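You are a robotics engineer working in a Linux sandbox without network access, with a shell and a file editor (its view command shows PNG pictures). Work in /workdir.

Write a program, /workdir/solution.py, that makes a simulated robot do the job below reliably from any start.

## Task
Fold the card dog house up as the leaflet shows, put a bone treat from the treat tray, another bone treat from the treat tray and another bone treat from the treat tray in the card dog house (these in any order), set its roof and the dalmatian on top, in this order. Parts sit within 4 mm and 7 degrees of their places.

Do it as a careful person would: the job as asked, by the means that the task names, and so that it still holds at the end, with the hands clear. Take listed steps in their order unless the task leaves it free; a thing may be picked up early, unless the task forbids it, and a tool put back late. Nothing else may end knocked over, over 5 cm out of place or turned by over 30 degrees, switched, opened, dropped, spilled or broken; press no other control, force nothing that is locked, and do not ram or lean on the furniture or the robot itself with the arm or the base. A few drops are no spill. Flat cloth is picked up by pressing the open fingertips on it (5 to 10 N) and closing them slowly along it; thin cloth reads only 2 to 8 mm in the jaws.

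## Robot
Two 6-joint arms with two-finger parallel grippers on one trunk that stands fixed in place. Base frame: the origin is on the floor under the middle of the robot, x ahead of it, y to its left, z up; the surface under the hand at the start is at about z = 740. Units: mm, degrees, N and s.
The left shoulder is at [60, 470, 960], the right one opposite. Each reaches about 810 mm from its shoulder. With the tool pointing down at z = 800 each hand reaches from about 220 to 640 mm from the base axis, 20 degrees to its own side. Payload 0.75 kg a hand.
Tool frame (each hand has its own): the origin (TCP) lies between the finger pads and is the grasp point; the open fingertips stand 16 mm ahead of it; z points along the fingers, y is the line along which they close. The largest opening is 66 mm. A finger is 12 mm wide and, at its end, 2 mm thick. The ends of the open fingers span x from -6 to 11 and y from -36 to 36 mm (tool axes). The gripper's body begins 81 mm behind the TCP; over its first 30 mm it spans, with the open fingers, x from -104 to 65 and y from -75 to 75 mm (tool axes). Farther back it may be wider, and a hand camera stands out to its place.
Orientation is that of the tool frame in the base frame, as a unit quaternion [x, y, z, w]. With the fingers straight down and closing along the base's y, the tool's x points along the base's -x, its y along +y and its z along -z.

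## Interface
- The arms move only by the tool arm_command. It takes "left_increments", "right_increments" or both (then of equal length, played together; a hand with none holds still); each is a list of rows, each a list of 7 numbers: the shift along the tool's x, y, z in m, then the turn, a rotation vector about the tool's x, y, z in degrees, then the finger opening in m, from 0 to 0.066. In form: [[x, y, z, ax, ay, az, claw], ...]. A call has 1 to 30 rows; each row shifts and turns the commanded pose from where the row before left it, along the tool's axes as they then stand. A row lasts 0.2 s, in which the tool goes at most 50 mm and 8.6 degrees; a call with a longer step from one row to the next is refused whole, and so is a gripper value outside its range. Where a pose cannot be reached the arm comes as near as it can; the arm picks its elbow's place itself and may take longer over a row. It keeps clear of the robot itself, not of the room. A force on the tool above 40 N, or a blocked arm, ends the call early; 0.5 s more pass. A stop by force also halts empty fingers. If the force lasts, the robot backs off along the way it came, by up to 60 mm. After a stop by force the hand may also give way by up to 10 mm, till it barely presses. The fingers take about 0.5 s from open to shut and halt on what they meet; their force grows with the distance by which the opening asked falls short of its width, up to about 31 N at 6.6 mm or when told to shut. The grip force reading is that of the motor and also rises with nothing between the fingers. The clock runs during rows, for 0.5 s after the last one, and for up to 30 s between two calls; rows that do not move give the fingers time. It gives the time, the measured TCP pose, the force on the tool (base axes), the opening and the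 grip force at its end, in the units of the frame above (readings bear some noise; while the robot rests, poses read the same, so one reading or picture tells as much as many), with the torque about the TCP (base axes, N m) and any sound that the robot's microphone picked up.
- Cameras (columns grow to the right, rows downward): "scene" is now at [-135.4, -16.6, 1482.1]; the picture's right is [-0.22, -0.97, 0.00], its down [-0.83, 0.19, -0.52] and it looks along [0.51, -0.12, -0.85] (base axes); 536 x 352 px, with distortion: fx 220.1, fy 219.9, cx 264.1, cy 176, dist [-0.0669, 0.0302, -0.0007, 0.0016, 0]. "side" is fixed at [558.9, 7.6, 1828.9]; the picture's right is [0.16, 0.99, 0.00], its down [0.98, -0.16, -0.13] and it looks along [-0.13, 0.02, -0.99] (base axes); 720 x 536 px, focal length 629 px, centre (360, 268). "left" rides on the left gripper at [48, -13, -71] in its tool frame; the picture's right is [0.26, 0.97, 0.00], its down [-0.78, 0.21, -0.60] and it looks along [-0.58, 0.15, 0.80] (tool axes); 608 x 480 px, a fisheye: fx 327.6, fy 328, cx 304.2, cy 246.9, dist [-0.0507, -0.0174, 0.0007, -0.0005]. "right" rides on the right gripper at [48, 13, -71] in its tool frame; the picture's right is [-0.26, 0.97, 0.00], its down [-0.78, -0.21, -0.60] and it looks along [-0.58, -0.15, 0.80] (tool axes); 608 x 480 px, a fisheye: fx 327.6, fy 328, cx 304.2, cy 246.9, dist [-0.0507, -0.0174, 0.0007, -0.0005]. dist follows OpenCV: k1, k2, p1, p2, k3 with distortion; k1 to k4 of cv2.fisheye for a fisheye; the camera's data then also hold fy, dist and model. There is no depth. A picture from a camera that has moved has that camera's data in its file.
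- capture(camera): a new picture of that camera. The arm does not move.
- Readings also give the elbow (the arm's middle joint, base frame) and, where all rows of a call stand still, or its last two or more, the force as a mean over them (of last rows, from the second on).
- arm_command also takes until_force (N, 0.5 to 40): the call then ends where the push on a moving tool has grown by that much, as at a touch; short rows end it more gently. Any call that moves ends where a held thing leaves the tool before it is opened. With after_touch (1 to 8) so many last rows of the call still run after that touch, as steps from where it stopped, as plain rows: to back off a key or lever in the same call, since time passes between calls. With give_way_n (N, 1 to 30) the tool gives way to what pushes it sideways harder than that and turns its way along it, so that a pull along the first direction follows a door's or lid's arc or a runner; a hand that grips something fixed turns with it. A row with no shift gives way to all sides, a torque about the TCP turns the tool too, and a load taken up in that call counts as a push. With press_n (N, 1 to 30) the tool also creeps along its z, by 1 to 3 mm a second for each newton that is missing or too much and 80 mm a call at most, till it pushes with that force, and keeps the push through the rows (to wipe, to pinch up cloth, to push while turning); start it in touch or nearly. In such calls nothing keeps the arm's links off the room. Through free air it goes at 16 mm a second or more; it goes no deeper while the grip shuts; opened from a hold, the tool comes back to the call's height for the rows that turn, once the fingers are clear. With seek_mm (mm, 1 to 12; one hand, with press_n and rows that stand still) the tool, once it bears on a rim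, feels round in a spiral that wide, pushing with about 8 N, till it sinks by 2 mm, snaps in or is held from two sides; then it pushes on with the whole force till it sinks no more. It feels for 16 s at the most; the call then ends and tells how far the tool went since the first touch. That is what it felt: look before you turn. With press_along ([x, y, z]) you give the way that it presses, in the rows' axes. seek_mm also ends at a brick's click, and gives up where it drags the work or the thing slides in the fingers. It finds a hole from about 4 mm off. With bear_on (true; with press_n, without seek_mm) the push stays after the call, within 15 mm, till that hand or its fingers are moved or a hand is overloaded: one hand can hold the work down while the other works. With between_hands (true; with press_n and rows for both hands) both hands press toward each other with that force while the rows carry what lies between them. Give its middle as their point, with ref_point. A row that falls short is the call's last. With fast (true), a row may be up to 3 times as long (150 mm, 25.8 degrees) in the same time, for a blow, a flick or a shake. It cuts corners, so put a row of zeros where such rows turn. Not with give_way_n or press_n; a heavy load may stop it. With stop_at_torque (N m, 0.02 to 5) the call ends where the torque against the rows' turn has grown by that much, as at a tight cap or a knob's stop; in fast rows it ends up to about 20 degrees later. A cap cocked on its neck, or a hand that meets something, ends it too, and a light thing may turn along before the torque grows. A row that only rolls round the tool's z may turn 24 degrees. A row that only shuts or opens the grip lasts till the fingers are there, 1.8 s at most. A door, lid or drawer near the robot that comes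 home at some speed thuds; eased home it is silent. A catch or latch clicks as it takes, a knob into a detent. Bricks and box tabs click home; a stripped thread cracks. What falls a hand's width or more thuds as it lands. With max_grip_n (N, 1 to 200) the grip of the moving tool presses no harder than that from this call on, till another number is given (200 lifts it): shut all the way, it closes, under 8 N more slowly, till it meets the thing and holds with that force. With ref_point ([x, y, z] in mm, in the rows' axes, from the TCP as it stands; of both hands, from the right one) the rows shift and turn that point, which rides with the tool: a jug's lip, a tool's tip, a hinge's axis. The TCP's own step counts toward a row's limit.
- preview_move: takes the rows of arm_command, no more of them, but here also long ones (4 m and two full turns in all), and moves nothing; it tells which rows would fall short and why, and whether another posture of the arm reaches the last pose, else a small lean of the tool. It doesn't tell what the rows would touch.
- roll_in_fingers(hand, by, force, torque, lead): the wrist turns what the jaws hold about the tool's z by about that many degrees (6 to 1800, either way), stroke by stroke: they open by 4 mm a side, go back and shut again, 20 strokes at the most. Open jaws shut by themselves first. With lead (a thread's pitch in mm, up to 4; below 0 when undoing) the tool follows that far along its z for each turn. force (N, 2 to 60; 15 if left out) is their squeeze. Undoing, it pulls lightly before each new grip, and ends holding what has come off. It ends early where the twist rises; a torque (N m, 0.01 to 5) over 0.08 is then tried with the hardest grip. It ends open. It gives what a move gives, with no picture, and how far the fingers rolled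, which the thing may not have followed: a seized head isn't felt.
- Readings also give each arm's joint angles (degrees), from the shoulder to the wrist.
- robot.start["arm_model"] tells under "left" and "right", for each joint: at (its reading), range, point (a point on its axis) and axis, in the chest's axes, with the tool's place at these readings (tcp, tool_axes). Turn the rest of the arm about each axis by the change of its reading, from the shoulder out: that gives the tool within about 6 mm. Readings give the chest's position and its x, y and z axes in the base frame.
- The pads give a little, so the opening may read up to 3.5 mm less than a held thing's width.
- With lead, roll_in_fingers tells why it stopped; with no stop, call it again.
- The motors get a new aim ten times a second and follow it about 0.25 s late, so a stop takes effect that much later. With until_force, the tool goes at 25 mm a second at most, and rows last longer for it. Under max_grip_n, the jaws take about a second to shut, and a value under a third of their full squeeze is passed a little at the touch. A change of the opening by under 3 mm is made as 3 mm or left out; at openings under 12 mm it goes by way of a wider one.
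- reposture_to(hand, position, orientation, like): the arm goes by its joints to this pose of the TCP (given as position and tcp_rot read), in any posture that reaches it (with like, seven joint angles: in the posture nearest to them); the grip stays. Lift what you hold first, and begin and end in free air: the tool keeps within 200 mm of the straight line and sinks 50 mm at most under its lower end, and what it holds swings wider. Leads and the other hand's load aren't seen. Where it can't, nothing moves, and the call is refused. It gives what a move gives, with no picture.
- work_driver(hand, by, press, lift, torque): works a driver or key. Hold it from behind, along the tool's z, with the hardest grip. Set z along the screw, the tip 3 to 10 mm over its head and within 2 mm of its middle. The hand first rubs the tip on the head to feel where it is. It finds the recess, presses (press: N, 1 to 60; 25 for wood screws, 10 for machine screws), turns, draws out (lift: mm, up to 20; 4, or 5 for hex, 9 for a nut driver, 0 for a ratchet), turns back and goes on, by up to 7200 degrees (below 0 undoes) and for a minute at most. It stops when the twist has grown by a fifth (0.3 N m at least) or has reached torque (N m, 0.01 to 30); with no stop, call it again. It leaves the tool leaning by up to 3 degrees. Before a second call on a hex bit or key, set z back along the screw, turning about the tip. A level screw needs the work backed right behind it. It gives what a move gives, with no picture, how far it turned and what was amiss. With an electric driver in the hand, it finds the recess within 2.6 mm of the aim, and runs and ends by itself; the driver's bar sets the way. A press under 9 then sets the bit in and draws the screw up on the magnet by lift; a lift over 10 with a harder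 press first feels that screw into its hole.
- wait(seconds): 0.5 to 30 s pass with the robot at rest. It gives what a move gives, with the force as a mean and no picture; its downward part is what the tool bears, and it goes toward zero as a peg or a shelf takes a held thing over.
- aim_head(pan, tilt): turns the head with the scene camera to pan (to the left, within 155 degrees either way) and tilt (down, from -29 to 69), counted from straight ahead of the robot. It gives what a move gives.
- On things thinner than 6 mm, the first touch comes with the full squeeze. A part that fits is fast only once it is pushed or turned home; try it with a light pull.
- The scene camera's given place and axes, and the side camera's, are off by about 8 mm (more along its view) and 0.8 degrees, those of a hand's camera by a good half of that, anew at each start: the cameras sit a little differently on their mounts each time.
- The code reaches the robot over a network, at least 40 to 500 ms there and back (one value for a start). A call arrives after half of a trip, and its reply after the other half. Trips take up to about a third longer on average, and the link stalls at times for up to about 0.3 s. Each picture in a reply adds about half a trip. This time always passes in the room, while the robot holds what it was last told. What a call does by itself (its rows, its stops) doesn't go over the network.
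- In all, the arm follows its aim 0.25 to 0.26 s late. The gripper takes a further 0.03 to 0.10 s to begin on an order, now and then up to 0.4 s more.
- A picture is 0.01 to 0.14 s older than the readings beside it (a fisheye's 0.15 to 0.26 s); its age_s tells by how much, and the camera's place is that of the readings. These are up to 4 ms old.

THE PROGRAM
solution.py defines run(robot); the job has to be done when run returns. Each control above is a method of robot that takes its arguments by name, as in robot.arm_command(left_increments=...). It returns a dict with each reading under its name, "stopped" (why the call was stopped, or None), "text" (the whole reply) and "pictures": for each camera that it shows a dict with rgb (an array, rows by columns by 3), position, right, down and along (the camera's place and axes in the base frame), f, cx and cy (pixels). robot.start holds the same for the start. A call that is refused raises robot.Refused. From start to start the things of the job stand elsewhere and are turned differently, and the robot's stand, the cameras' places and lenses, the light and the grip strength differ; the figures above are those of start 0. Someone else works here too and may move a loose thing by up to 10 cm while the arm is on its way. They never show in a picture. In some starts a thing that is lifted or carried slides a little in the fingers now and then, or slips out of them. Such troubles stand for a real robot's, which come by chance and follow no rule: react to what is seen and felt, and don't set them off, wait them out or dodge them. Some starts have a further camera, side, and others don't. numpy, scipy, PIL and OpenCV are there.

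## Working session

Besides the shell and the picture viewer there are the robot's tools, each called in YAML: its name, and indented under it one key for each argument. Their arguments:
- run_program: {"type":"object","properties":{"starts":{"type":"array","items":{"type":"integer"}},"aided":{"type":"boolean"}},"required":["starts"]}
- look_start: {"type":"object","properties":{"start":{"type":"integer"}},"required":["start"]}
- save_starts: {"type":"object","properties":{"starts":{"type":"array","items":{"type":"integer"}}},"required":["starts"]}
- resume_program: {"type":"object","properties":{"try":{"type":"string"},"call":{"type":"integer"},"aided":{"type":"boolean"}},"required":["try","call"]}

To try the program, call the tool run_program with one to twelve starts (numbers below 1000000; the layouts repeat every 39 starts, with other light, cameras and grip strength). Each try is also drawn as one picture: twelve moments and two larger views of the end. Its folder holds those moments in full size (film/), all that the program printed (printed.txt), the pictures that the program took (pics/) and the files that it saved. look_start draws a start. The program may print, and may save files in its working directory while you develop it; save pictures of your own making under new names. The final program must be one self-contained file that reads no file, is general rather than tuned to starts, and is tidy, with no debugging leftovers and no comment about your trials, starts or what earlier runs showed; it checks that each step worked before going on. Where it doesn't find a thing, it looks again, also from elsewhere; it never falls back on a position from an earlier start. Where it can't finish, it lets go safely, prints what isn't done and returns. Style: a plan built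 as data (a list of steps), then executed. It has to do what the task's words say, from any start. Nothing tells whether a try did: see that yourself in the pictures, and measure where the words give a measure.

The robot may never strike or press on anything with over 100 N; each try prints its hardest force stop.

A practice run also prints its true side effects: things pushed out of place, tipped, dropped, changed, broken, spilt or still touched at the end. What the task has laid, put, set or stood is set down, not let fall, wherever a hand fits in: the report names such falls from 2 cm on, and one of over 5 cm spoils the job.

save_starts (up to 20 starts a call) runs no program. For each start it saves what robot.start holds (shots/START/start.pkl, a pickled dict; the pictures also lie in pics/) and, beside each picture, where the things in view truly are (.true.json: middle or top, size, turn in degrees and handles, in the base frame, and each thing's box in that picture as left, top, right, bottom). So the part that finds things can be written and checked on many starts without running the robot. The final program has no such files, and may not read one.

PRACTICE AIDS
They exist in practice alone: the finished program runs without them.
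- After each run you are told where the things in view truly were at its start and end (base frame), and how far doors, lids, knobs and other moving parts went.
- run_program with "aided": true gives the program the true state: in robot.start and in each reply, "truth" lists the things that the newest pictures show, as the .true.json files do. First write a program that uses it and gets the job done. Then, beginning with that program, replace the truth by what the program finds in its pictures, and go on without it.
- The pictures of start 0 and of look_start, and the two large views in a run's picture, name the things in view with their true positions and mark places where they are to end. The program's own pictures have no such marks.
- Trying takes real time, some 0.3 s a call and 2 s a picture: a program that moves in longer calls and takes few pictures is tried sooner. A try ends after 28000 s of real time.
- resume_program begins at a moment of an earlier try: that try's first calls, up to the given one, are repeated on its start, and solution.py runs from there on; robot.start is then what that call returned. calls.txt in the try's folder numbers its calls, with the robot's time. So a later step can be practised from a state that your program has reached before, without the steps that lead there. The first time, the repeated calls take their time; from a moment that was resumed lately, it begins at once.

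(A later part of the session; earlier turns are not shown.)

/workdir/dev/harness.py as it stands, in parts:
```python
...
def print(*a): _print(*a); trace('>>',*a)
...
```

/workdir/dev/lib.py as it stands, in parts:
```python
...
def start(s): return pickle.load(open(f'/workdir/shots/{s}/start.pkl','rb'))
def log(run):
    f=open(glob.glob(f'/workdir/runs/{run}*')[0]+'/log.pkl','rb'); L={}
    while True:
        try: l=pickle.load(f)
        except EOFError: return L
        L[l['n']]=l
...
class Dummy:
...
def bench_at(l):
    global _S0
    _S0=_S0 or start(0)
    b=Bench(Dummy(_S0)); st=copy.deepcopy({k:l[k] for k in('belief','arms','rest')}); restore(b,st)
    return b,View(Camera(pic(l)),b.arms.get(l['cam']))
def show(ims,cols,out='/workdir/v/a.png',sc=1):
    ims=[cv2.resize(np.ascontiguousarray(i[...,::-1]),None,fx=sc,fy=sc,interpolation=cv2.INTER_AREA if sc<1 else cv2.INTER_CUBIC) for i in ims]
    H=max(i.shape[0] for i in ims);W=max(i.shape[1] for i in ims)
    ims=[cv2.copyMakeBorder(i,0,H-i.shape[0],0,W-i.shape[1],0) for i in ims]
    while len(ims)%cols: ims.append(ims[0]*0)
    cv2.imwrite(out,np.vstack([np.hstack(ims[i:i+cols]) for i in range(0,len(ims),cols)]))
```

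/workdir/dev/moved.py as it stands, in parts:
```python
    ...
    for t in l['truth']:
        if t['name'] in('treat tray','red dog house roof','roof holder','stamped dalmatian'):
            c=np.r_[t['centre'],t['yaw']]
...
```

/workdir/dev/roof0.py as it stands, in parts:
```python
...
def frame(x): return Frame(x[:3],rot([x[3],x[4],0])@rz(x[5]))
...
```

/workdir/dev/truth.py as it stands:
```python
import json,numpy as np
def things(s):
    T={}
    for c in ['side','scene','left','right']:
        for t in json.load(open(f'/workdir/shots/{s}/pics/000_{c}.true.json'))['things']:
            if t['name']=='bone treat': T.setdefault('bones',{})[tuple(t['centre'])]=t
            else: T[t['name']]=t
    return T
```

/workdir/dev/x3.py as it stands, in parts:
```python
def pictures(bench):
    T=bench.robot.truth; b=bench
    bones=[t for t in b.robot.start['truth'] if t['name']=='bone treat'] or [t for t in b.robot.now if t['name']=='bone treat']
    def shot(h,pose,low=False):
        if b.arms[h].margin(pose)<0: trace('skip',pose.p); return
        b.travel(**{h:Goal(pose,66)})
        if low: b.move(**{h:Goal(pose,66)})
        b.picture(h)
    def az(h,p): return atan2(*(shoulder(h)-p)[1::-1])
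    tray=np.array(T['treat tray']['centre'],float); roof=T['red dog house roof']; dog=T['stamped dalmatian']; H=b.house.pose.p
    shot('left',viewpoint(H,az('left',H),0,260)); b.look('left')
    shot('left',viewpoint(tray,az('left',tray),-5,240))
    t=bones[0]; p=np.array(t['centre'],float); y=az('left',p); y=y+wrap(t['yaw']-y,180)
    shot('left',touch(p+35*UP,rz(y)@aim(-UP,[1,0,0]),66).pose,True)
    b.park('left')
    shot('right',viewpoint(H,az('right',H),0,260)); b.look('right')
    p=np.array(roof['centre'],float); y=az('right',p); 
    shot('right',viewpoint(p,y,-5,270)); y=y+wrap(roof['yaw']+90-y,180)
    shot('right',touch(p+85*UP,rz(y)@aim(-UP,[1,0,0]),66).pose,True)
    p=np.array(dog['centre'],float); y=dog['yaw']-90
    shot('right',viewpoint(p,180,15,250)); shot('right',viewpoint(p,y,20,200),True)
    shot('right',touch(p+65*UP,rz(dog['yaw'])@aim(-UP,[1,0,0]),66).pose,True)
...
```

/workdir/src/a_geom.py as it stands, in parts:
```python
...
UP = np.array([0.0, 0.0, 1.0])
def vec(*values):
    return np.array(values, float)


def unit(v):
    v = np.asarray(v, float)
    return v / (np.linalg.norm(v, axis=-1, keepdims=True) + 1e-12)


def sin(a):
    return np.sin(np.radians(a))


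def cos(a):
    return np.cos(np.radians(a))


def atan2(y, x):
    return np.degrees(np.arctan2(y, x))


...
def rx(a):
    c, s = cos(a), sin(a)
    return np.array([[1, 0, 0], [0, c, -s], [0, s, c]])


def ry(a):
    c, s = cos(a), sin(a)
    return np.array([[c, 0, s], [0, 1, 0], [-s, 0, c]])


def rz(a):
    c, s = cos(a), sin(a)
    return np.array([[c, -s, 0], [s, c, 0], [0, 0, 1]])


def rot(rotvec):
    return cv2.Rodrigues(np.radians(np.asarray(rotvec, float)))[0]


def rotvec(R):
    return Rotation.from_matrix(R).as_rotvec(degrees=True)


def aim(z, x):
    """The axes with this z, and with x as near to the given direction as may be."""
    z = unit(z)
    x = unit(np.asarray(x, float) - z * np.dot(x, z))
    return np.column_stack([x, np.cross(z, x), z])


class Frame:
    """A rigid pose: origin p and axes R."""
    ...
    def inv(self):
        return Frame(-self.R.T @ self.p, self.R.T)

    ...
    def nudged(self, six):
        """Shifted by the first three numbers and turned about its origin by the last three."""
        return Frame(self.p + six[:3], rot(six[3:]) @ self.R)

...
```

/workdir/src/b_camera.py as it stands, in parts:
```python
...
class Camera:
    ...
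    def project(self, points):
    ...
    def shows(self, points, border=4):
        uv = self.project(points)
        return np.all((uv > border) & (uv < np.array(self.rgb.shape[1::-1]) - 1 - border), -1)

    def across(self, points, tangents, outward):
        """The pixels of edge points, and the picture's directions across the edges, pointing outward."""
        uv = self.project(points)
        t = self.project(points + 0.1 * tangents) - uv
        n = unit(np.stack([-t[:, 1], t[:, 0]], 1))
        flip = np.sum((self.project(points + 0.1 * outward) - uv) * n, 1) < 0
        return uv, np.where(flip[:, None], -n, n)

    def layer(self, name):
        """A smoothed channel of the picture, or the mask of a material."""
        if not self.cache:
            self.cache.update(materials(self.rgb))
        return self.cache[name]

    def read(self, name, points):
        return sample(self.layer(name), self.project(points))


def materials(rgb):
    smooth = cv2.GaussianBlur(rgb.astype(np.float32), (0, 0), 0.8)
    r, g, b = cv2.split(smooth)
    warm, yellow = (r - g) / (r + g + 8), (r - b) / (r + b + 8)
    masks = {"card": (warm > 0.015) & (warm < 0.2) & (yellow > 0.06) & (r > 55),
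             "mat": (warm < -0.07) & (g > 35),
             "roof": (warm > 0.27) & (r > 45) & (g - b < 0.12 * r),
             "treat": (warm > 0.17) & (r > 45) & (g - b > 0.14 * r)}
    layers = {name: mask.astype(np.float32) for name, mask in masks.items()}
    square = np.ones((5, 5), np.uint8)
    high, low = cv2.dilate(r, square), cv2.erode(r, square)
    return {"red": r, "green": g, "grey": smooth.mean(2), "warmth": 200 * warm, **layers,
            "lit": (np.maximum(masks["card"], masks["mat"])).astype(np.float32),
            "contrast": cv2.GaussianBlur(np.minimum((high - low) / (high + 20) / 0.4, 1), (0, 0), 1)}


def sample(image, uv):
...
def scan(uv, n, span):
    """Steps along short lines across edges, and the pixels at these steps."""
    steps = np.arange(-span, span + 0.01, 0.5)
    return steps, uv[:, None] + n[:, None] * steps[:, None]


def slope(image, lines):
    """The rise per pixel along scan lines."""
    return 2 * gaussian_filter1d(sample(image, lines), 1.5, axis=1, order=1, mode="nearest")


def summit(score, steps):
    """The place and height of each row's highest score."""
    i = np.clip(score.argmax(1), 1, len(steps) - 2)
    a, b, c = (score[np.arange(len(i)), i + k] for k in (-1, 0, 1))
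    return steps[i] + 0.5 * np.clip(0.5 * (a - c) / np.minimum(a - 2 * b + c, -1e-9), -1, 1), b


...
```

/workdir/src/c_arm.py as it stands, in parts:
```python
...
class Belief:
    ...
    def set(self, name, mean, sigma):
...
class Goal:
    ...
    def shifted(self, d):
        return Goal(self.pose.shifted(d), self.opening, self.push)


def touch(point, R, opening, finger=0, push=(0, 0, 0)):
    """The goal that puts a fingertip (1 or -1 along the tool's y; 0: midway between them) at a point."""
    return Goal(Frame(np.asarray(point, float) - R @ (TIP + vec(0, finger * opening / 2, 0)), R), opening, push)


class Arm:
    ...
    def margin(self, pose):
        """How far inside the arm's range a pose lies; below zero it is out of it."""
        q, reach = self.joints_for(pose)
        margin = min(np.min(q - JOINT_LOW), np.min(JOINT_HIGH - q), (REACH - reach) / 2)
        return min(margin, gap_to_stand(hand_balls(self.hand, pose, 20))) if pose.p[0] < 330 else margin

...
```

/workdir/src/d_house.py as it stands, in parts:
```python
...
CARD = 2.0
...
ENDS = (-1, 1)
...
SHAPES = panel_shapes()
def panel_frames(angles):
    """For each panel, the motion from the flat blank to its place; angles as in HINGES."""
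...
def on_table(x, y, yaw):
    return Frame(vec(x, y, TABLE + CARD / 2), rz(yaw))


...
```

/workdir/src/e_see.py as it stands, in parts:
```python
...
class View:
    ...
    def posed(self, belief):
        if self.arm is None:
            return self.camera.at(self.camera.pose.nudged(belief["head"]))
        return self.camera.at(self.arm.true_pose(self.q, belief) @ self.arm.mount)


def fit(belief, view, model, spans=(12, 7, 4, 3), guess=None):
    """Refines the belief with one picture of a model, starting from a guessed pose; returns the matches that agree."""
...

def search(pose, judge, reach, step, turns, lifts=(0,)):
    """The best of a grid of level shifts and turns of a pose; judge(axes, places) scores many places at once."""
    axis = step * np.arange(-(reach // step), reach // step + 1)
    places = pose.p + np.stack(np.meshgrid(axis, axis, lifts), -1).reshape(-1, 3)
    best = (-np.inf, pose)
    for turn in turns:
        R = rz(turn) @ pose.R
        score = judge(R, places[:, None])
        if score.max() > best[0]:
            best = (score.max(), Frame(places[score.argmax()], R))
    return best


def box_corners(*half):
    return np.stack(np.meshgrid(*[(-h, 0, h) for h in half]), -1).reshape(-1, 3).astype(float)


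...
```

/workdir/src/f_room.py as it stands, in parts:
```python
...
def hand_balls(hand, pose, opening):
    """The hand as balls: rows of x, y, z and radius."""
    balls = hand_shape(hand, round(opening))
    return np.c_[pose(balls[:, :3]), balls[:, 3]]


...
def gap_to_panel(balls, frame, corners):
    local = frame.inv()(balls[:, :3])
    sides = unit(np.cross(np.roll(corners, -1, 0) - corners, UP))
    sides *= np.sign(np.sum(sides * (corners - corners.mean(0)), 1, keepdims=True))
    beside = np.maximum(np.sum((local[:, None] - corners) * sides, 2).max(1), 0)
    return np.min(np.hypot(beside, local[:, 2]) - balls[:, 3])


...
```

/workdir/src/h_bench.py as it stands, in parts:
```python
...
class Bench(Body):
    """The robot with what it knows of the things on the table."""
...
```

View /workdir/v/a.png

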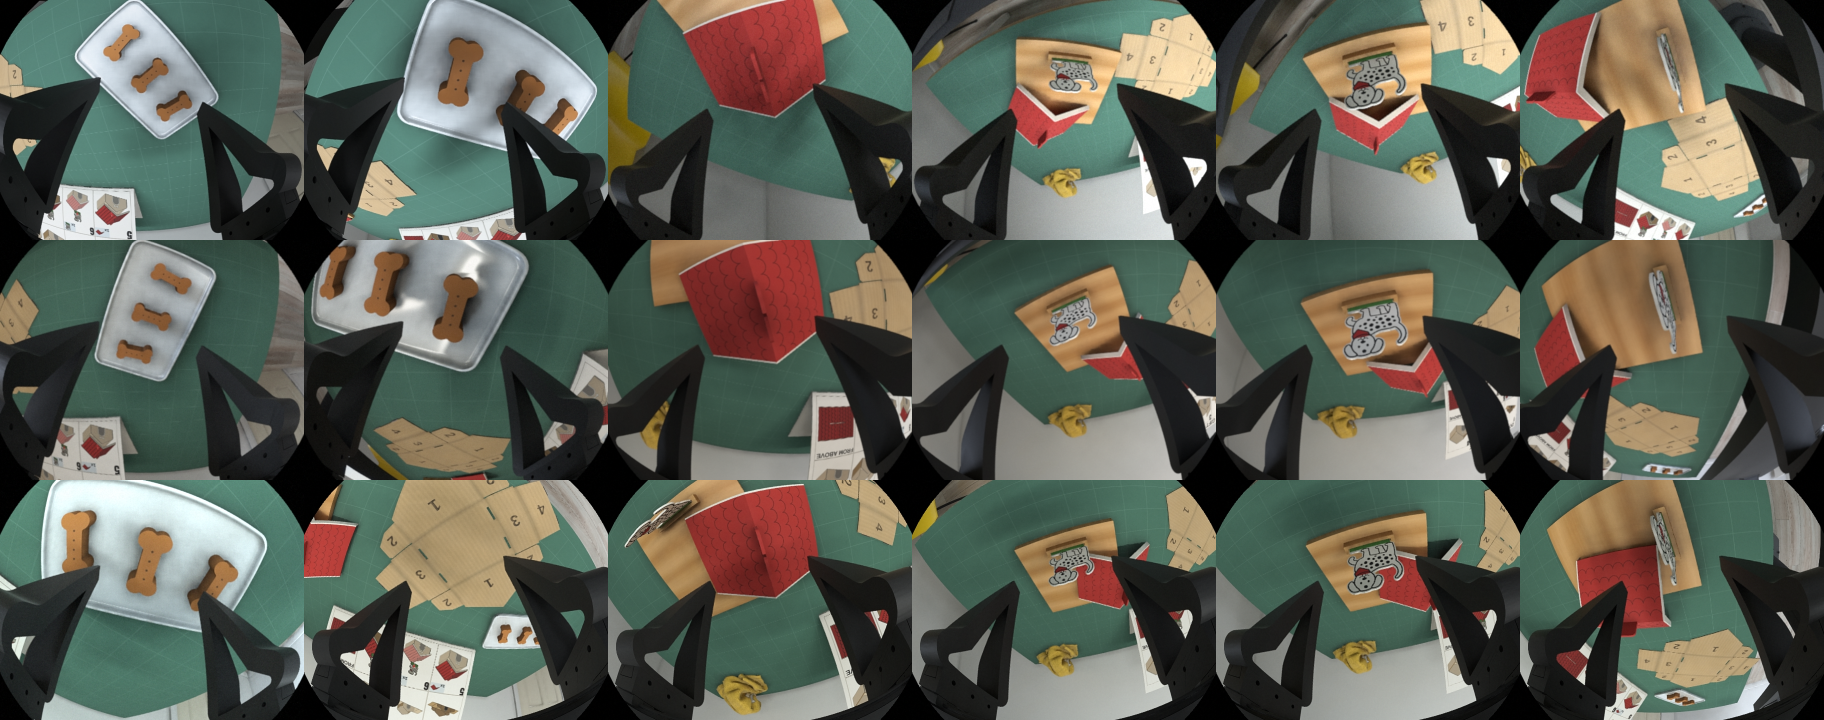

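```bash
cd /workdir && python3 - <<'EOF'
s=open('src/e_see.py').read()
s=s.replace('''def search(pose, judge, reach, step, turns, lifts=(0,)):
    """The best of a grid of level shifts and turns of a pose; judge(axes, places) scores many places at once."""
    axis = step * np.arange(-(reach // step), reach // step + 1)
    places = pose.p + np.stack(np.meshgrid(axis, axis, lifts), -1).reshape(-1, 3)
    best = (-np.inf, pose)
    for turn in turns:
        R = rz(turn) @ pose.R
''','''def search(pose, judge, reach, step, turns, lifts=(0,), axis=UP):
    """The best of a grid of shifts and turns of a pose; judge(axes, places) scores many places at once."""
    shifts = step * np.arange(-(reach // step), reach // step + 1)
    places = pose.p + np.stack(np.meshgrid(shifts, shifts, lifts), -1).reshape(-1, 3)
    best = (-np.inf, pose)
    for turn in turns:
        R = rot(turn * axis) @ pose.R
''')
open('src/e_see.py','w').write(s)
s=open('src/b_camera.py').read()
s=s.replace('''             "treat": (warm > 0.17) & (r > 45) & (g - b > 0.14 * r)}
''','''             "brown": (warm > 0.13) & (r > 45) & (g - b > 0.14 * r),
             "pale": (np.abs(warm) < 0.05) & (np.abs(yellow) < 0.1) & (g > 55)}
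''')
s=s.replace('''    return {"red": r, "green": g, "grey": smooth.mean(2), "warmth": 200 * warm, **layers,
''','''    grey = smooth.mean(2)
    around = cv2.GaussianBlur(grey, (0, 0), 5)
    return {"red": r, "green": g, "grey": grey, "warmth": 200 * warm, **layers,
            "spots": (around - cv2.GaussianBlur(grey, (0, 0), 1.3)) / (around + 15),
''')
open('src/b_camera.py','w').write(s)
EOF
cat > src/g_parts.py <<'EOF'


# ---------------------------------------------------------------- the loose parts

def blobs(camera, material, level, centre, reach, cell):
    """Patches of a material on a level: their poses (x along the patch), lengths and widths, the largest first."""
    axis = np.arange(-reach, reach + 1, cell)
    points = np.stack([*np.meshgrid(centre[0] + axis, centre[1] + axis), np.full((len(axis),) * 2, level)], -1)
    count, labels, stats, _ = cv2.connectedComponentsWithStats((camera.read(material, points) > 0.5).astype(np.uint8))
    found = []
    for label in 1 + np.argsort(-stats[1:count, cv2.CC_STAT_AREA]):
        patch = points[labels == label]
        if len(patch) * cell ** 2 > 300:
            spread, axes = np.linalg.eigh(np.cov(patch[:, :2].T))
            found.append((Frame(patch.mean(0), rz(atan2(axes[1, 1], axes[0, 1]))), *np.sqrt(12 * spread[::-1])))
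    return found


class Part:
    """A thing that stands in the room or rides in a hand."""

    def __init__(self, belief):
        self.belief = belief
        self.put(Frame(), np.ones(6))

    def put(self, pose, sigma):
        self.arm, self.base = None, pose
        self.belief.set(self.name, np.zeros(6), sigma)

    def pinched(self, arm, grip):
        """From now on the part lies flat between the fingers that were sent to this pose in its frame."""
        off = (self.pose @ grip).inv() @ arm.pose
        self.arm, self.base = arm, (grip @ Frame(off.p * (1, 0, 1), ry(rotvec(off.R)[1]))).inv()
        self.belief.set(self.name, np.zeros(6), [2, 0.3, 2, 0.5, 3, 0.5])

    @property
    def blocks(self):
        return [self.name] + (self.arm.blocks if self.arm else [])

    @property
    def in_hand(self):
        return Frame().nudged(self.belief[self.name]) @ self.base

    @property
    def pose(self):
        return self.arm.pose @ self.in_hand if self.arm else self.base.nudged(self.belief[self.name])

    def hand_for(self, pose):
        return pose @ self.in_hand.inv()


ROOF_SLOPE, ROOF_SPAN, ROOF_END = 33.9, 99.0, 60.7


def roof_edges():
    """Points on the rim of the roof's red faces: place, tangent, outward direction and the face's normal."""
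    rows = []
    for s in ENDS:
        down, normal = vec(s * cos(ROOF_SLOPE), 0, -sin(ROOF_SLOPE)), vec(s * sin(ROOF_SLOPE), 0, cos(ROOF_SLOPE))
        along = vec(0, 1, 0)
        rows += [(ROOF_SPAN * down + y * along, along, down, normal) for y in np.linspace(-55, 55, 20)]
        rows += [(u * down + e * ROOF_END * along, down, e * along, normal) for e in ENDS for u in np.linspace(5, 92, 18)]
    return np.array(rows).transpose(1, 0, 2)


class Roof(Part):
    """Its origin is on the middle of the ridge, which runs along y."""

    name = "roof"
    corners = box_corners(80, 60, 0) - np.abs(box_corners(55, 0, 0))[:, ::-1]
    rim, tangent, out, normal = roof_edges()

    def facing(self, pose, eye):
        return np.sum(unit(pose.inv()(eye) - self.rim) * self.normal, 1) > 0.15

    def match(self, camera, span):
        pose = self.pose
        uv, n = camera.across(pose(self.rim), self.tangent @ pose.R.T, self.out @ pose.R.T)
        steps, lines = scan(uv, n, span)
        beyond = lines + 2.5 * n[:, None]
        lit = np.maximum(sample(camera.layer("mat"), beyond), sample(camera.layer("red"), beyond) > 60)
        offset, strength = summit(-slope(camera.layer("warmth"), lines) * sample(camera.layer("roof"), lines - 3 * n[:, None]) * lit, steps)
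        good = (strength > 7) & self.facing(pose, camera.pose.p) & camera.shows(pose(self.rim))
        return lambda: self.pose(self.rim[good]), (uv + n * offset[:, None])[good], n[good]

    def judge(self, camera, margin):
        def score(R, places):
            seen = self.facing(Frame(self.pose.p, R), camera.pose.p)
            inside, outside = ((self.rim + d * self.out)[seen] @ R.T + places for d in (-margin, margin))
            return (camera.read("roof", inside) * (1 - camera.read("roof", outside))).sum(1) / (seen.sum() + 1)
        return score

    def guess(self, camera, reach, turn):
        step = max(reach / 8, 3)
        return search(self.pose, self.judge(camera, step + 2), reach, step, np.arange(-turn, turn + 1, 5))[1]

    def borne_out(self, camera):
        inside, outside = (self.pose((self.rim + d * self.out)[self.facing(self.pose, camera.pose.p)]) for d in (-3, 3))
        red, beyond = camera.read("roof", inside), camera.read("roof", outside)
        other = np.max([camera.read(name, inside) for name in ("mat", "card", "brown", "pale")], 0)
        return np.sum(red * (1 - beyond)) / (np.sum(np.maximum(red, other)) + 10)


def upright(points):
    return np.array([(x, 0, z) for x, z in points], float)


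class Dog(Part):
    """A flat card in its x-z plane, with the head toward x; its origin is in its middle."""

    name = "dog"
    corners = box_corners(30, 0, 40)
    spots = upright([(-18.4, 9), (-12.4, 10.4), (-4.6, 9.2), (2.4, 11.4), (-24.4, 4.4), (-11.2, 4.4), (1.8, 4.4), (8.4, 6.8),
                     (-18, 1), (-4.8, 2.2), (8.6, 0.2), (14.2, 1.8), (-23.8, -2.8), (-9.6, -3), (-2.2, -3.4), (-16, -6.2),
                     (4.2, -5.6), (12.2, 39), (12.8, 26.4)])
    colours = {"pale": upright([*itertools.product(range(-22, 15, 7), (-12, -7, 0, 7)), *itertools.product((7, 18), (24, 31, 36))]),
               "mat": upright((x, -34) for x in range(-26, 27, 4)),
               "roof": upright([(9, 15), (12, 14), (14, 13), (14, 11), (17, 14), (19, 15)])}

    def face(self, camera, points):
        """The points on the face that the camera sees."""
        return points + vec(0, np.sign(self.pose.inv()(camera.pose.p)[1]) * CARD / 2, 0)

    def match(self, camera, span):
        spots = self.face(camera, self.spots)
        steps = np.arange(-min(span, 4), min(span, 4) + 0.1, 0.25)
        pixels = camera.project(self.pose(spots))[:, None] + np.stack(np.meshgrid(steps, steps), -1).reshape(-1, 2)
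        darkness = sample(camera.layer("spots"), pixels)
        seen = pixels[np.arange(len(spots)), darkness.argmax(1)]
        good = (darkness.max(1) > 0.12) & (np.abs(seen - pixels.mean(1)).max(1) < steps[-1])
        return lambda: self.pose(np.repeat(spots[good], 2, 0)), np.repeat(seen[good], 2, 0), np.tile(np.eye(2), (good.sum(), 1))

    def guess(self, camera, reach, turn):
        def by_colour(R, places):
            return sum(camera.read(name, points @ R.T + places).mean(1) for name, points in self.colours.items())

        def by_spots(R, places):
            return np.clip(camera.read("spots", self.spots @ R.T + places), -0.2, 0.3).mean(1) + by_colour(R, places) / 12
        pose = self.pose
        if reach > 10:
            pose = search(pose, by_colour, reach, 4, np.arange(-turn, turn + 1, 8))[1]
        axis = pose.R[:, 1] if self.arm else UP
        return search(pose, by_spots, 10, 1, np.arange(-min(turn, 15), min(turn, 15) + 1, 3), (0,), axis)[1]

    def borne_out(self, camera):
        return np.mean(camera.read("spots", self.pose(self.face(camera, self.spots))) > 0.12)
EOF
cd dev; cat > t5.py <<'EOF'
from lib import *
ims=[]
for s in (2,3,5,9,14,21):
    L=log('034_start%d/../034_start%d'%(s,s) if 0 else '034_start%d'%s) if s!=2 else log('034_start2/.'[:10]+'[!0-9]'*0)
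    ns=[n for n in L if L[n]['tag'][-1]=='shot']; sc=[n for n in L if L[n]['cam']=='scene'][0]
    T={}; bones=[]
    for l in L.values():
        for t in l['truth']: T[t['name']]=t
    b,v=bench_at(L[sc]); c=v.posed(b.belief)
    print('start',s,[(t['centre'][:2],t['yaw']) for t in L[sc]['truth'] if t['name']=='bone treat'])
    print(' scene brown',[(f.p[:2].round(),round(atan2(f.R[1,0],f.R[0,0])),round(l),round(w)) for f,l,w in blobs(c,'brown',753,(420,0),640,3)][:6])
    R=blobs(c,'roof',790,(420,0),640,3); print(' scene roof',[(f.p[:2].round(),round(l),round(w)) for f,l,w in R][:3],T['red dog house roof']['centre'],T['red dog house roof']['yaw'])
    for n in [n for n in ns if L[n]['cam']=='left'][-2:]:
        b,v=bench_at(L[n]); c=v.posed(b.belief)
        print(' hand',[(f.p[:2].round(),round(atan2(f.R[1,0],f.R[0,0])),round(l),round(w)) for f,l,w in blobs(c,'brown',753,T['treat tray']['centre'],110,1)])
    b,v=bench_at(L[ns[-5]]); roof=Roof(b.belief); roof.put(Frame([*R[0][0].p[:2],814]),[30,30,6,5,5,50])
    for n,reach,turn in ((ns[-5],40,90),(ns[-4],12,10)):
        b2,v=bench_at(L[n]); t=time.time(); v.arm.belief=b.belief
        g=roof.guess(v.posed(b.belief),reach,turn); 
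        if turn>45: roof.put(g,[20,20,6,5,5,20]); g=None
        k=fit(b.belief,v,roof,(20,12,7,4,3),g); P=roof.pose
        print(' roof',P(vec(0,0,-21)),'yaw %.1f tilt %.1f'%(atan2(P.R[1,0],P.R[0,0]),np.degrees(np.arccos(P.R[2,2]))),T['red dog house roof']['tilt'],k,'q%.2f'%roof.borne_out(v.posed(b.belief)),'%.1fs'%(time.time()-t))
    d=T['stamped dalmatian']; b,v=bench_at(L[ns[-3]]); dog=Dog(b.belief); dog.put(Frame([*T['roof holder']['centre'][:2],804]),[30,30,2,1,1,50])
    for n,reach,turn in ((ns[-3],110,180),(ns[-2],10,10)):
        b2,v=bench_at(L[n]); t=time.time()
        g=dog.guess(v.posed(b.belief),reach,turn)
        if turn>45: dog.put(g,[20,20,2,1,1,20]); g=None
        k=fit(b.belief,v,dog,(4,3,2),g); P=dog.pose; c=v.posed(b.belief)
        print(' dog',P.p,'yaw %.1f'%(atan2(P.R[1,0],P.R[0,0])),d['centre'],d['yaw'],k,'q%.2f'%dog.borne_out(c),'%.1fs'%(time.time()-t))
    u,w=np.meshgrid(np.arange(-45,45,.25),np.arange(55,-55,-.25)); im=sample(c.rgb,c.project(P(dog.face(c,np.stack([u,0*u,w],-1)))))
    for col,pts in (((255,0,255),dog.spots),((0,0,255),dog.colours['pale']),((255,255,0),dog.colours['mat']),((0,255,255),dog.colours['roof'])):
        for p in pts: cv2.circle(im,(int((p[0]+45)*4),int((55-p[2])*4)),2,col,-1)
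    ims.append(im)
show(ims,3)
EOF
sed -i "s#glob.glob(f'/workdir/runs/{run}\*')\[0\]#sorted(glob.glob(f'/workdir/runs/{run}*'),key=len)[0]#" lib.py; python3 t5.py
```

```text
start 2 [([459.0, 278.0], -148.0), ([414.0, 394.0], -162.0), ([437.0, 336.0], -155.0)]
 scene brown [(array([ 336., -316.]), 46, 219, 125), (array([ 384., -417.]), 146, 69, 35), (array([439., 346.]), -154, 61, 18), (array([416., 404.]), -160, 59, 18), (array([464., 289.]), -145, 60, 19), (array([ 861., -398.]), -173, 36, 18)]
 scene roof [(array([ 420., -347.]), 147, 117), (array([ 695., -195.]), 101, 75), (array([646.,  95.]), 59, 40)] [429.0, -374.0, 792.0] 140.0
 hand [(array([460., 289.]), -148, 58, 25), (array([417., 405.]), -162, 59, 22), (array([439., 347.]), -156, 59, 21)]
 hand [(array([464., 291.]), -148, 62, 23), (array([403., 401.]), 105, 38, 23), (array([425., 341.]), 103, 31, 20)]
 roof [ 439.5 -368.1  791.5] yaw -39.7 tilt 5.3 6 104 q0.90 0.2s
 roof [ 439.8 -368.5  792.1] yaw -39.7 tilt 5.5 6 105 q0.90 0.1s
 dog [ 283.5 -341.6  804.2] yaw -90.2 [276.0, -347.0, 804.0] -93.0 12 q0.42 0.5s
 dog [ 282.4 -342.2  805.5] yaw -93.1 [276.0, -347.0, 804.0] -93.0 33 q0.89 0.1s
start 3 [([363.0, 295.0], 130.0), ([417.0, 325.0], 123.0), ([471.0, 355.0], 116.0)]
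 scene brown [(array([ 424., -366.]), 58, 96, 54), (array([ 314., -334.]), 65, 132, 10), (array([414., 339.]), 124, 44, 18), (array([359., 309.]), 131, 47, 18), (array([ 494., -315.]), 118, 42, 19), (array([467., 371.]), 118, 44, 17)]
 scene roof [(array([ 450., -408.]), 153, 113), (array([ 708., -106.]), 93, 80), (array([742., 194.]), 63, 33)] [448.0, -415.0, 792.0] -133.0
 hand [(array([470., 360.]), 118, 57, 25), (array([416., 329.]), 124, 58, 21), (array([362., 297.]), 131, 58, 20)]
 hand [(array([465., 369.]), 118, 38, 34), (array([363., 297.]), 131, 62, 22), (array([410., 340.]), 134, 34, 28)]
 roof [ 448.7 -414.   790.2] yaw 48.3 tilt 7.3 7 112 q0.92 0.2s
 roof [ 447.4 -413.6  790.6] yaw 47.9 tilt 7.6 7 97 q0.92 0.1s
 dog [ 321.2 -316.   804.4] yaw -114.6 [323.0, -319.0, 804.0] -115.0 21 q0.53 0.5s
 dog [ 320.  -316.9  803.9] yaw -113.8 [323.0, -319.0, 804.0] -115.0 38 q0.95 0.1s
start 5 [([368.0, 393.0], -13.0), ([342.0, 336.0], -20.0), ([317.0, 279.0], -27.0)]
 scene brown [(array([ 350., -283.]), 78, 183, 112), (array([ 451., -364.]), 180, 107, 35), (array([ 844., -420.]), -161, 90, 27), (array([372., 388.]), 171, 56, 24), (array([348., 332.]), 164, 55, 24), (array([323., 276.]), 154, 54, 23)]
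 scene roof [(array([ 450., -252.]), 159, 123), (array([ 736., -119.]), 105, 73), (array([640., 159.]), 57, 40)] [442.0, -257.0, 792.0] 85.0
 hand [(array([373., 396.]), 169, 60, 23), (array([325., 281.]), 153, 59, 22), (array([349., 339.]), 161, 60, 21)]
 hand [(array([327., 281.]), 150, 58, 30), (array([349., 337.]), 158, 57, 24), (array([375., 394.]), 168, 61, 22)]
 roof [ 440.6 -261.8  791.9] yaw 86.4 tilt 5.9 6 112 q0.92 0.2s
 roof [ 442.4 -261.2  792.7] yaw 86.1 tilt 5.9 6 108 q0.92 0.1s
 dog [ 314.7 -309.   804.5] yaw -81.3 [315.0, -306.0, 804.0] -84.0 30 q0.74 0.5s
 dog [ 314.  -309.4  805.2] yaw -82.0 [315.0, -306.0, 804.0] -84.0 38 q1.00 0.1s
start 9 [([416.0, 363.0], -105.0), ([360.0, 390.0], -112.0), ([304.0, 416.0], -119.0)]
 scene brown [(array([ 418., -314.]), 150, 198, 144), (array([429., 385.]), 72, 57, 20), (array([314., 439.]), 60, 63, 18), (array([371., 413.]), 66, 58, 18)]
 scene roof [(array([ 492., -218.]), 168, 118), (array([699., -20.]), 99, 82), (array([672., 282.]), 67, 37)] [492.0, -246.0, 792.0] 120.0
 hand [(array([413., 369.]), 75, 56, 26), (array([357., 396.]), 68, 57, 22), (array([301., 423.]), 61, 58, 20)]
 hand [(array([305., 423.]), 57, 57, 30), (array([359., 397.]), 66, 59, 24), (array([416., 368.]), 75, 60, 21)]
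 roof [ 495.1 -242.8  793.4] yaw -60.1 tilt 5.1 6 100 q0.92 0.2s
 roof [ 496.9 -242.4  793.1] yaw -60.6 tilt 5.1 6 88 q0.91 0.1s
 dog [ 336.3 -347.   804.9] yaw -77.0 [334.0, -348.0, 804.0] -76.0 25 q0.63 0.6s
 dog [ 336.3 -346.   806.7] yaw -75.1 [334.0, -348.0, 804.0] -76.0 38 q0.95 0.1s
start 14 [([318.0, 443.0], 75.0), ([430.0, 390.0], 61.0), ([374.0, 416.0], 68.0)]
 scene brown [(array([ 365., -256.]), 114, 106, 17), (array([328., 447.]), 73, 57, 16), (array([386., 422.]), 66, 55, 15), (array([443., 395.]), 60, 53, 15), (array([ 290., -304.]), 82, 92, 11)]
 scene roof [(array([ 416., -220.]), 147, 118), (array([684.,  -0.]), 93, 82), (array([700., 302.]), 68, 32)] [425.0, -210.0, 792.0] 21.0
 hand [(array([434., 395.]), 60, 56, 25), (array([378., 423.]), 68, 57, 22), (array([322., 450.]), 75, 58, 19)]
 hand [(array([433., 394.]), 58, 58, 30), (array([377., 421.]), 65, 58, 24), (array([321., 450.]), 75, 60, 22)]
 roof [ 424.2 -200.9  791. ] yaw 20.2 tilt 5.6 6 112 q0.92 0.2s
 roof [ 425.6 -204.4  793.2] yaw 20.5 tilt 6.0 6 104 q0.90 0.1s
 dog [ 274.7 -293.6  804.3] yaw -98.7 [281.0, -297.0, 804.0] -97.0 25 q0.63 0.5s
 dog [ 275.1 -293.6  803.6] yaw -98.2 [281.0, -297.0, 804.0] -97.0 38 q1.00 0.1s
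start 21 [([561.0, 237.0], -157.0), ([540.0, 295.0], -164.0), ([581.0, 178.0], -150.0)]
 scene brown [(array([ 466., -359.]), 78, 179, 63), (array([ 581., -434.]), 124, 81, 66), (array([587., 166.]), -150, 56, 15), (array([548., 284.]), -163, 55, 15), (array([569., 226.]), -157, 59, 13), (array([ 490., -471.]), 163, 22, 16)]
 scene roof [(array([ 541., -306.]), 159, 121), (array([ 772., -210.]), 102, 75), (array([757.,  85.]), 59, 35)] [543.0, -301.0, 792.0] -98.0
 hand [(array([587., 176.]), -158, 53, 22), (array([566., 233.]), -158, 58, 21), (array([547., 293.]), -165, 59, 20)]
 hand [(array([583., 174.]), -154, 56, 25), (array([565., 235.]), -158, 62, 21), (array([539., 291.]), -175, 52, 26)]
 roof [ 548.3 -305.1  791. ] yaw 82.4 tilt 6.0 6 112 q0.92 0.2s
 roof [ 550.4 -304.1  790.9] yaw 83.1 tilt 5.7 6 106 q0.91 0.1s
 dog [ 458.9 -389.4  804.4] yaw -87.2 [453.0, -387.0, 804.0] -88.0 28 q0.74 0.6s
 dog [ 459.  -388.6  804.9] yaw -86.9 [453.0, -387.0, 804.0] -88.0 38 q1.00 0.1s
```

View /workdir/v/a.png

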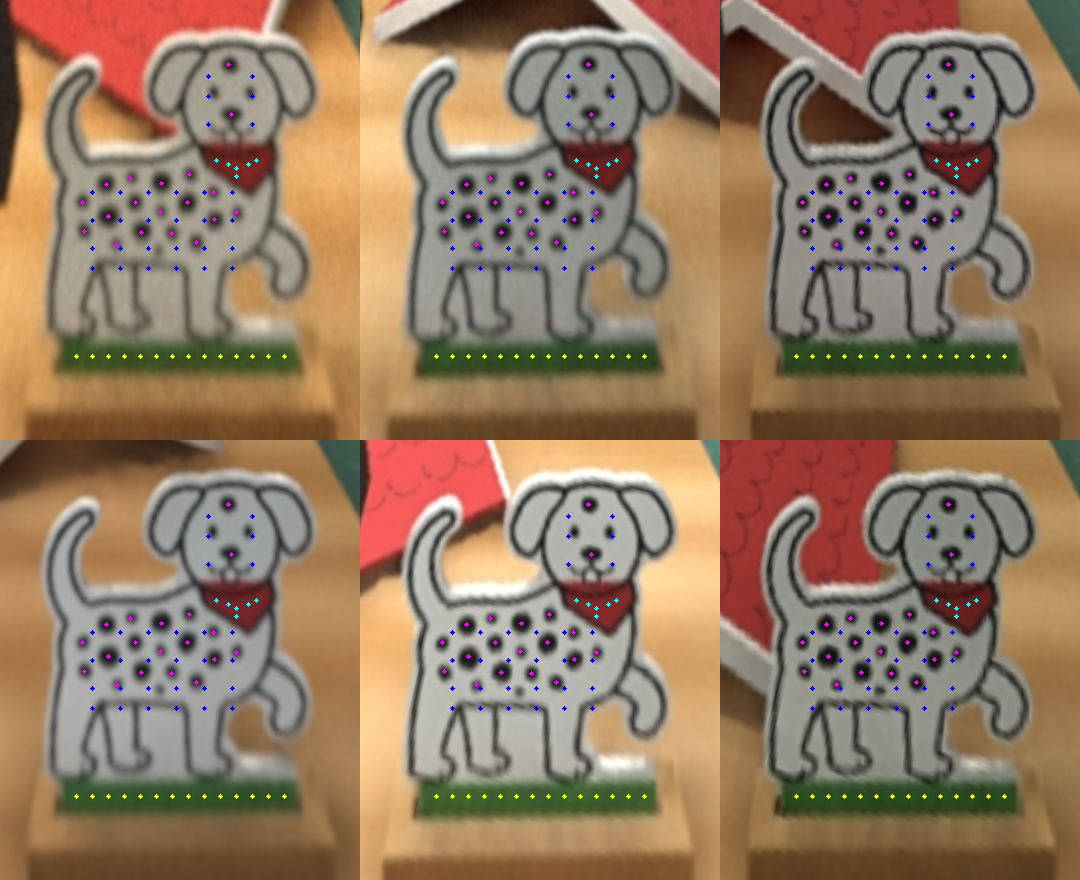

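```bash
cd /workdir/dev && cat > t6.py <<'EOF'
from lib import *
fr=panel_frames(np.full(12,90.)); pan=[(fr[n],SHAPES[n]) for n in SHAPES if n[0] in('gable','inner','outer')]
b=Bench(Dummy(start(0)))
for x in (-32,0,32):
  res=[]
  for y,yaw,lx,ly in itertools.product((-6,0,6),(90,-90),(-20,-15,-10,-5,0,5,10,15,20),(-15,-10,-5,0,5,10,15)):
    R=rz(yaw)@rx(ly)@ry(lx)@aim(-UP,[1,0,0]); g=touch([x,y,6],R,26)
    gap=min(min(gap_to_panel(hand_balls('left',g.pose.shifted(d*UP),26),*q) for q in pan) for d in (0,15,30))
    res.append((gap-.1*abs(ly)-.05*abs(lx),gap,y,yaw,lx,ly,b.arms['left'].margin(on_table(360,-5,0)@g.pose)))
  res.sort(reverse=True); print(x); print(np.array(res[:5])); print(np.array([r for r in res if r[3]==90][:3]))
EOF
python3 t6.py
```

```text
-32
[[  5.2   6.4   6.  -90.   -5.  -10.   15.3]
 [  5.2   6.4   0.   90.   -5.   10.    5. ]
 [  5.2   6.4  -6.   90.   -5.   10.    3.2]
 [  4.7   5.7  -6.   90.    0.   10.    8.4]
 [  4.6   5.9   6.   90.   -5.   10.    6.6]]
[[ 5.2  6.4  0.  90.  -5.  10.   5. ]
 [ 5.2  6.4 -6.  90.  -5.  10.   3.2]
 [ 4.7  5.7 -6.  90.   0.  10.   8.4]]
0
[[ 10.7  11.9   6.  -90.   -5.  -10.   11. ]
 [ 10.7  11.9  -6.   90.   -5.  -10.    9.7]
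 [  9.8  10.6   6.  -90.   -5.   -5.   13.9]
 [  9.8  10.6  -6.   90.   -5.   -5.    7.4]
 [  9.5  11.    6.   90.  -10.  -10.    7.7]]
[[ 10.7  11.9  -6.   90.   -5.  -10.    9.7]
 [  9.8  10.6  -6.   90.   -5.   -5.    7.4]
 [  9.5  11.    6.   90.  -10.  -10.    7.7]]
32
[[  5.2   6.4   6.  -90.   -5.   10.   16.5]
 [  5.2   6.4   0.  -90.   -5.   10.   15.4]
 [  5.2   6.4  -6.   90.   -5.  -10.    5.1]
 [  4.7   5.7   6.  -90.    0.   10.   13.2]
 [  4.6   5.9  -6.  -90.   -5.   10.   14.4]]
[[  5.2   6.4  -6.   90.   -5.  -10.    5.1]
 [  4.    5.5   0.   90.  -10.  -10.    0.5]
 [  3.    4.5   6.   90.  -10.  -10.    2.7]]
```

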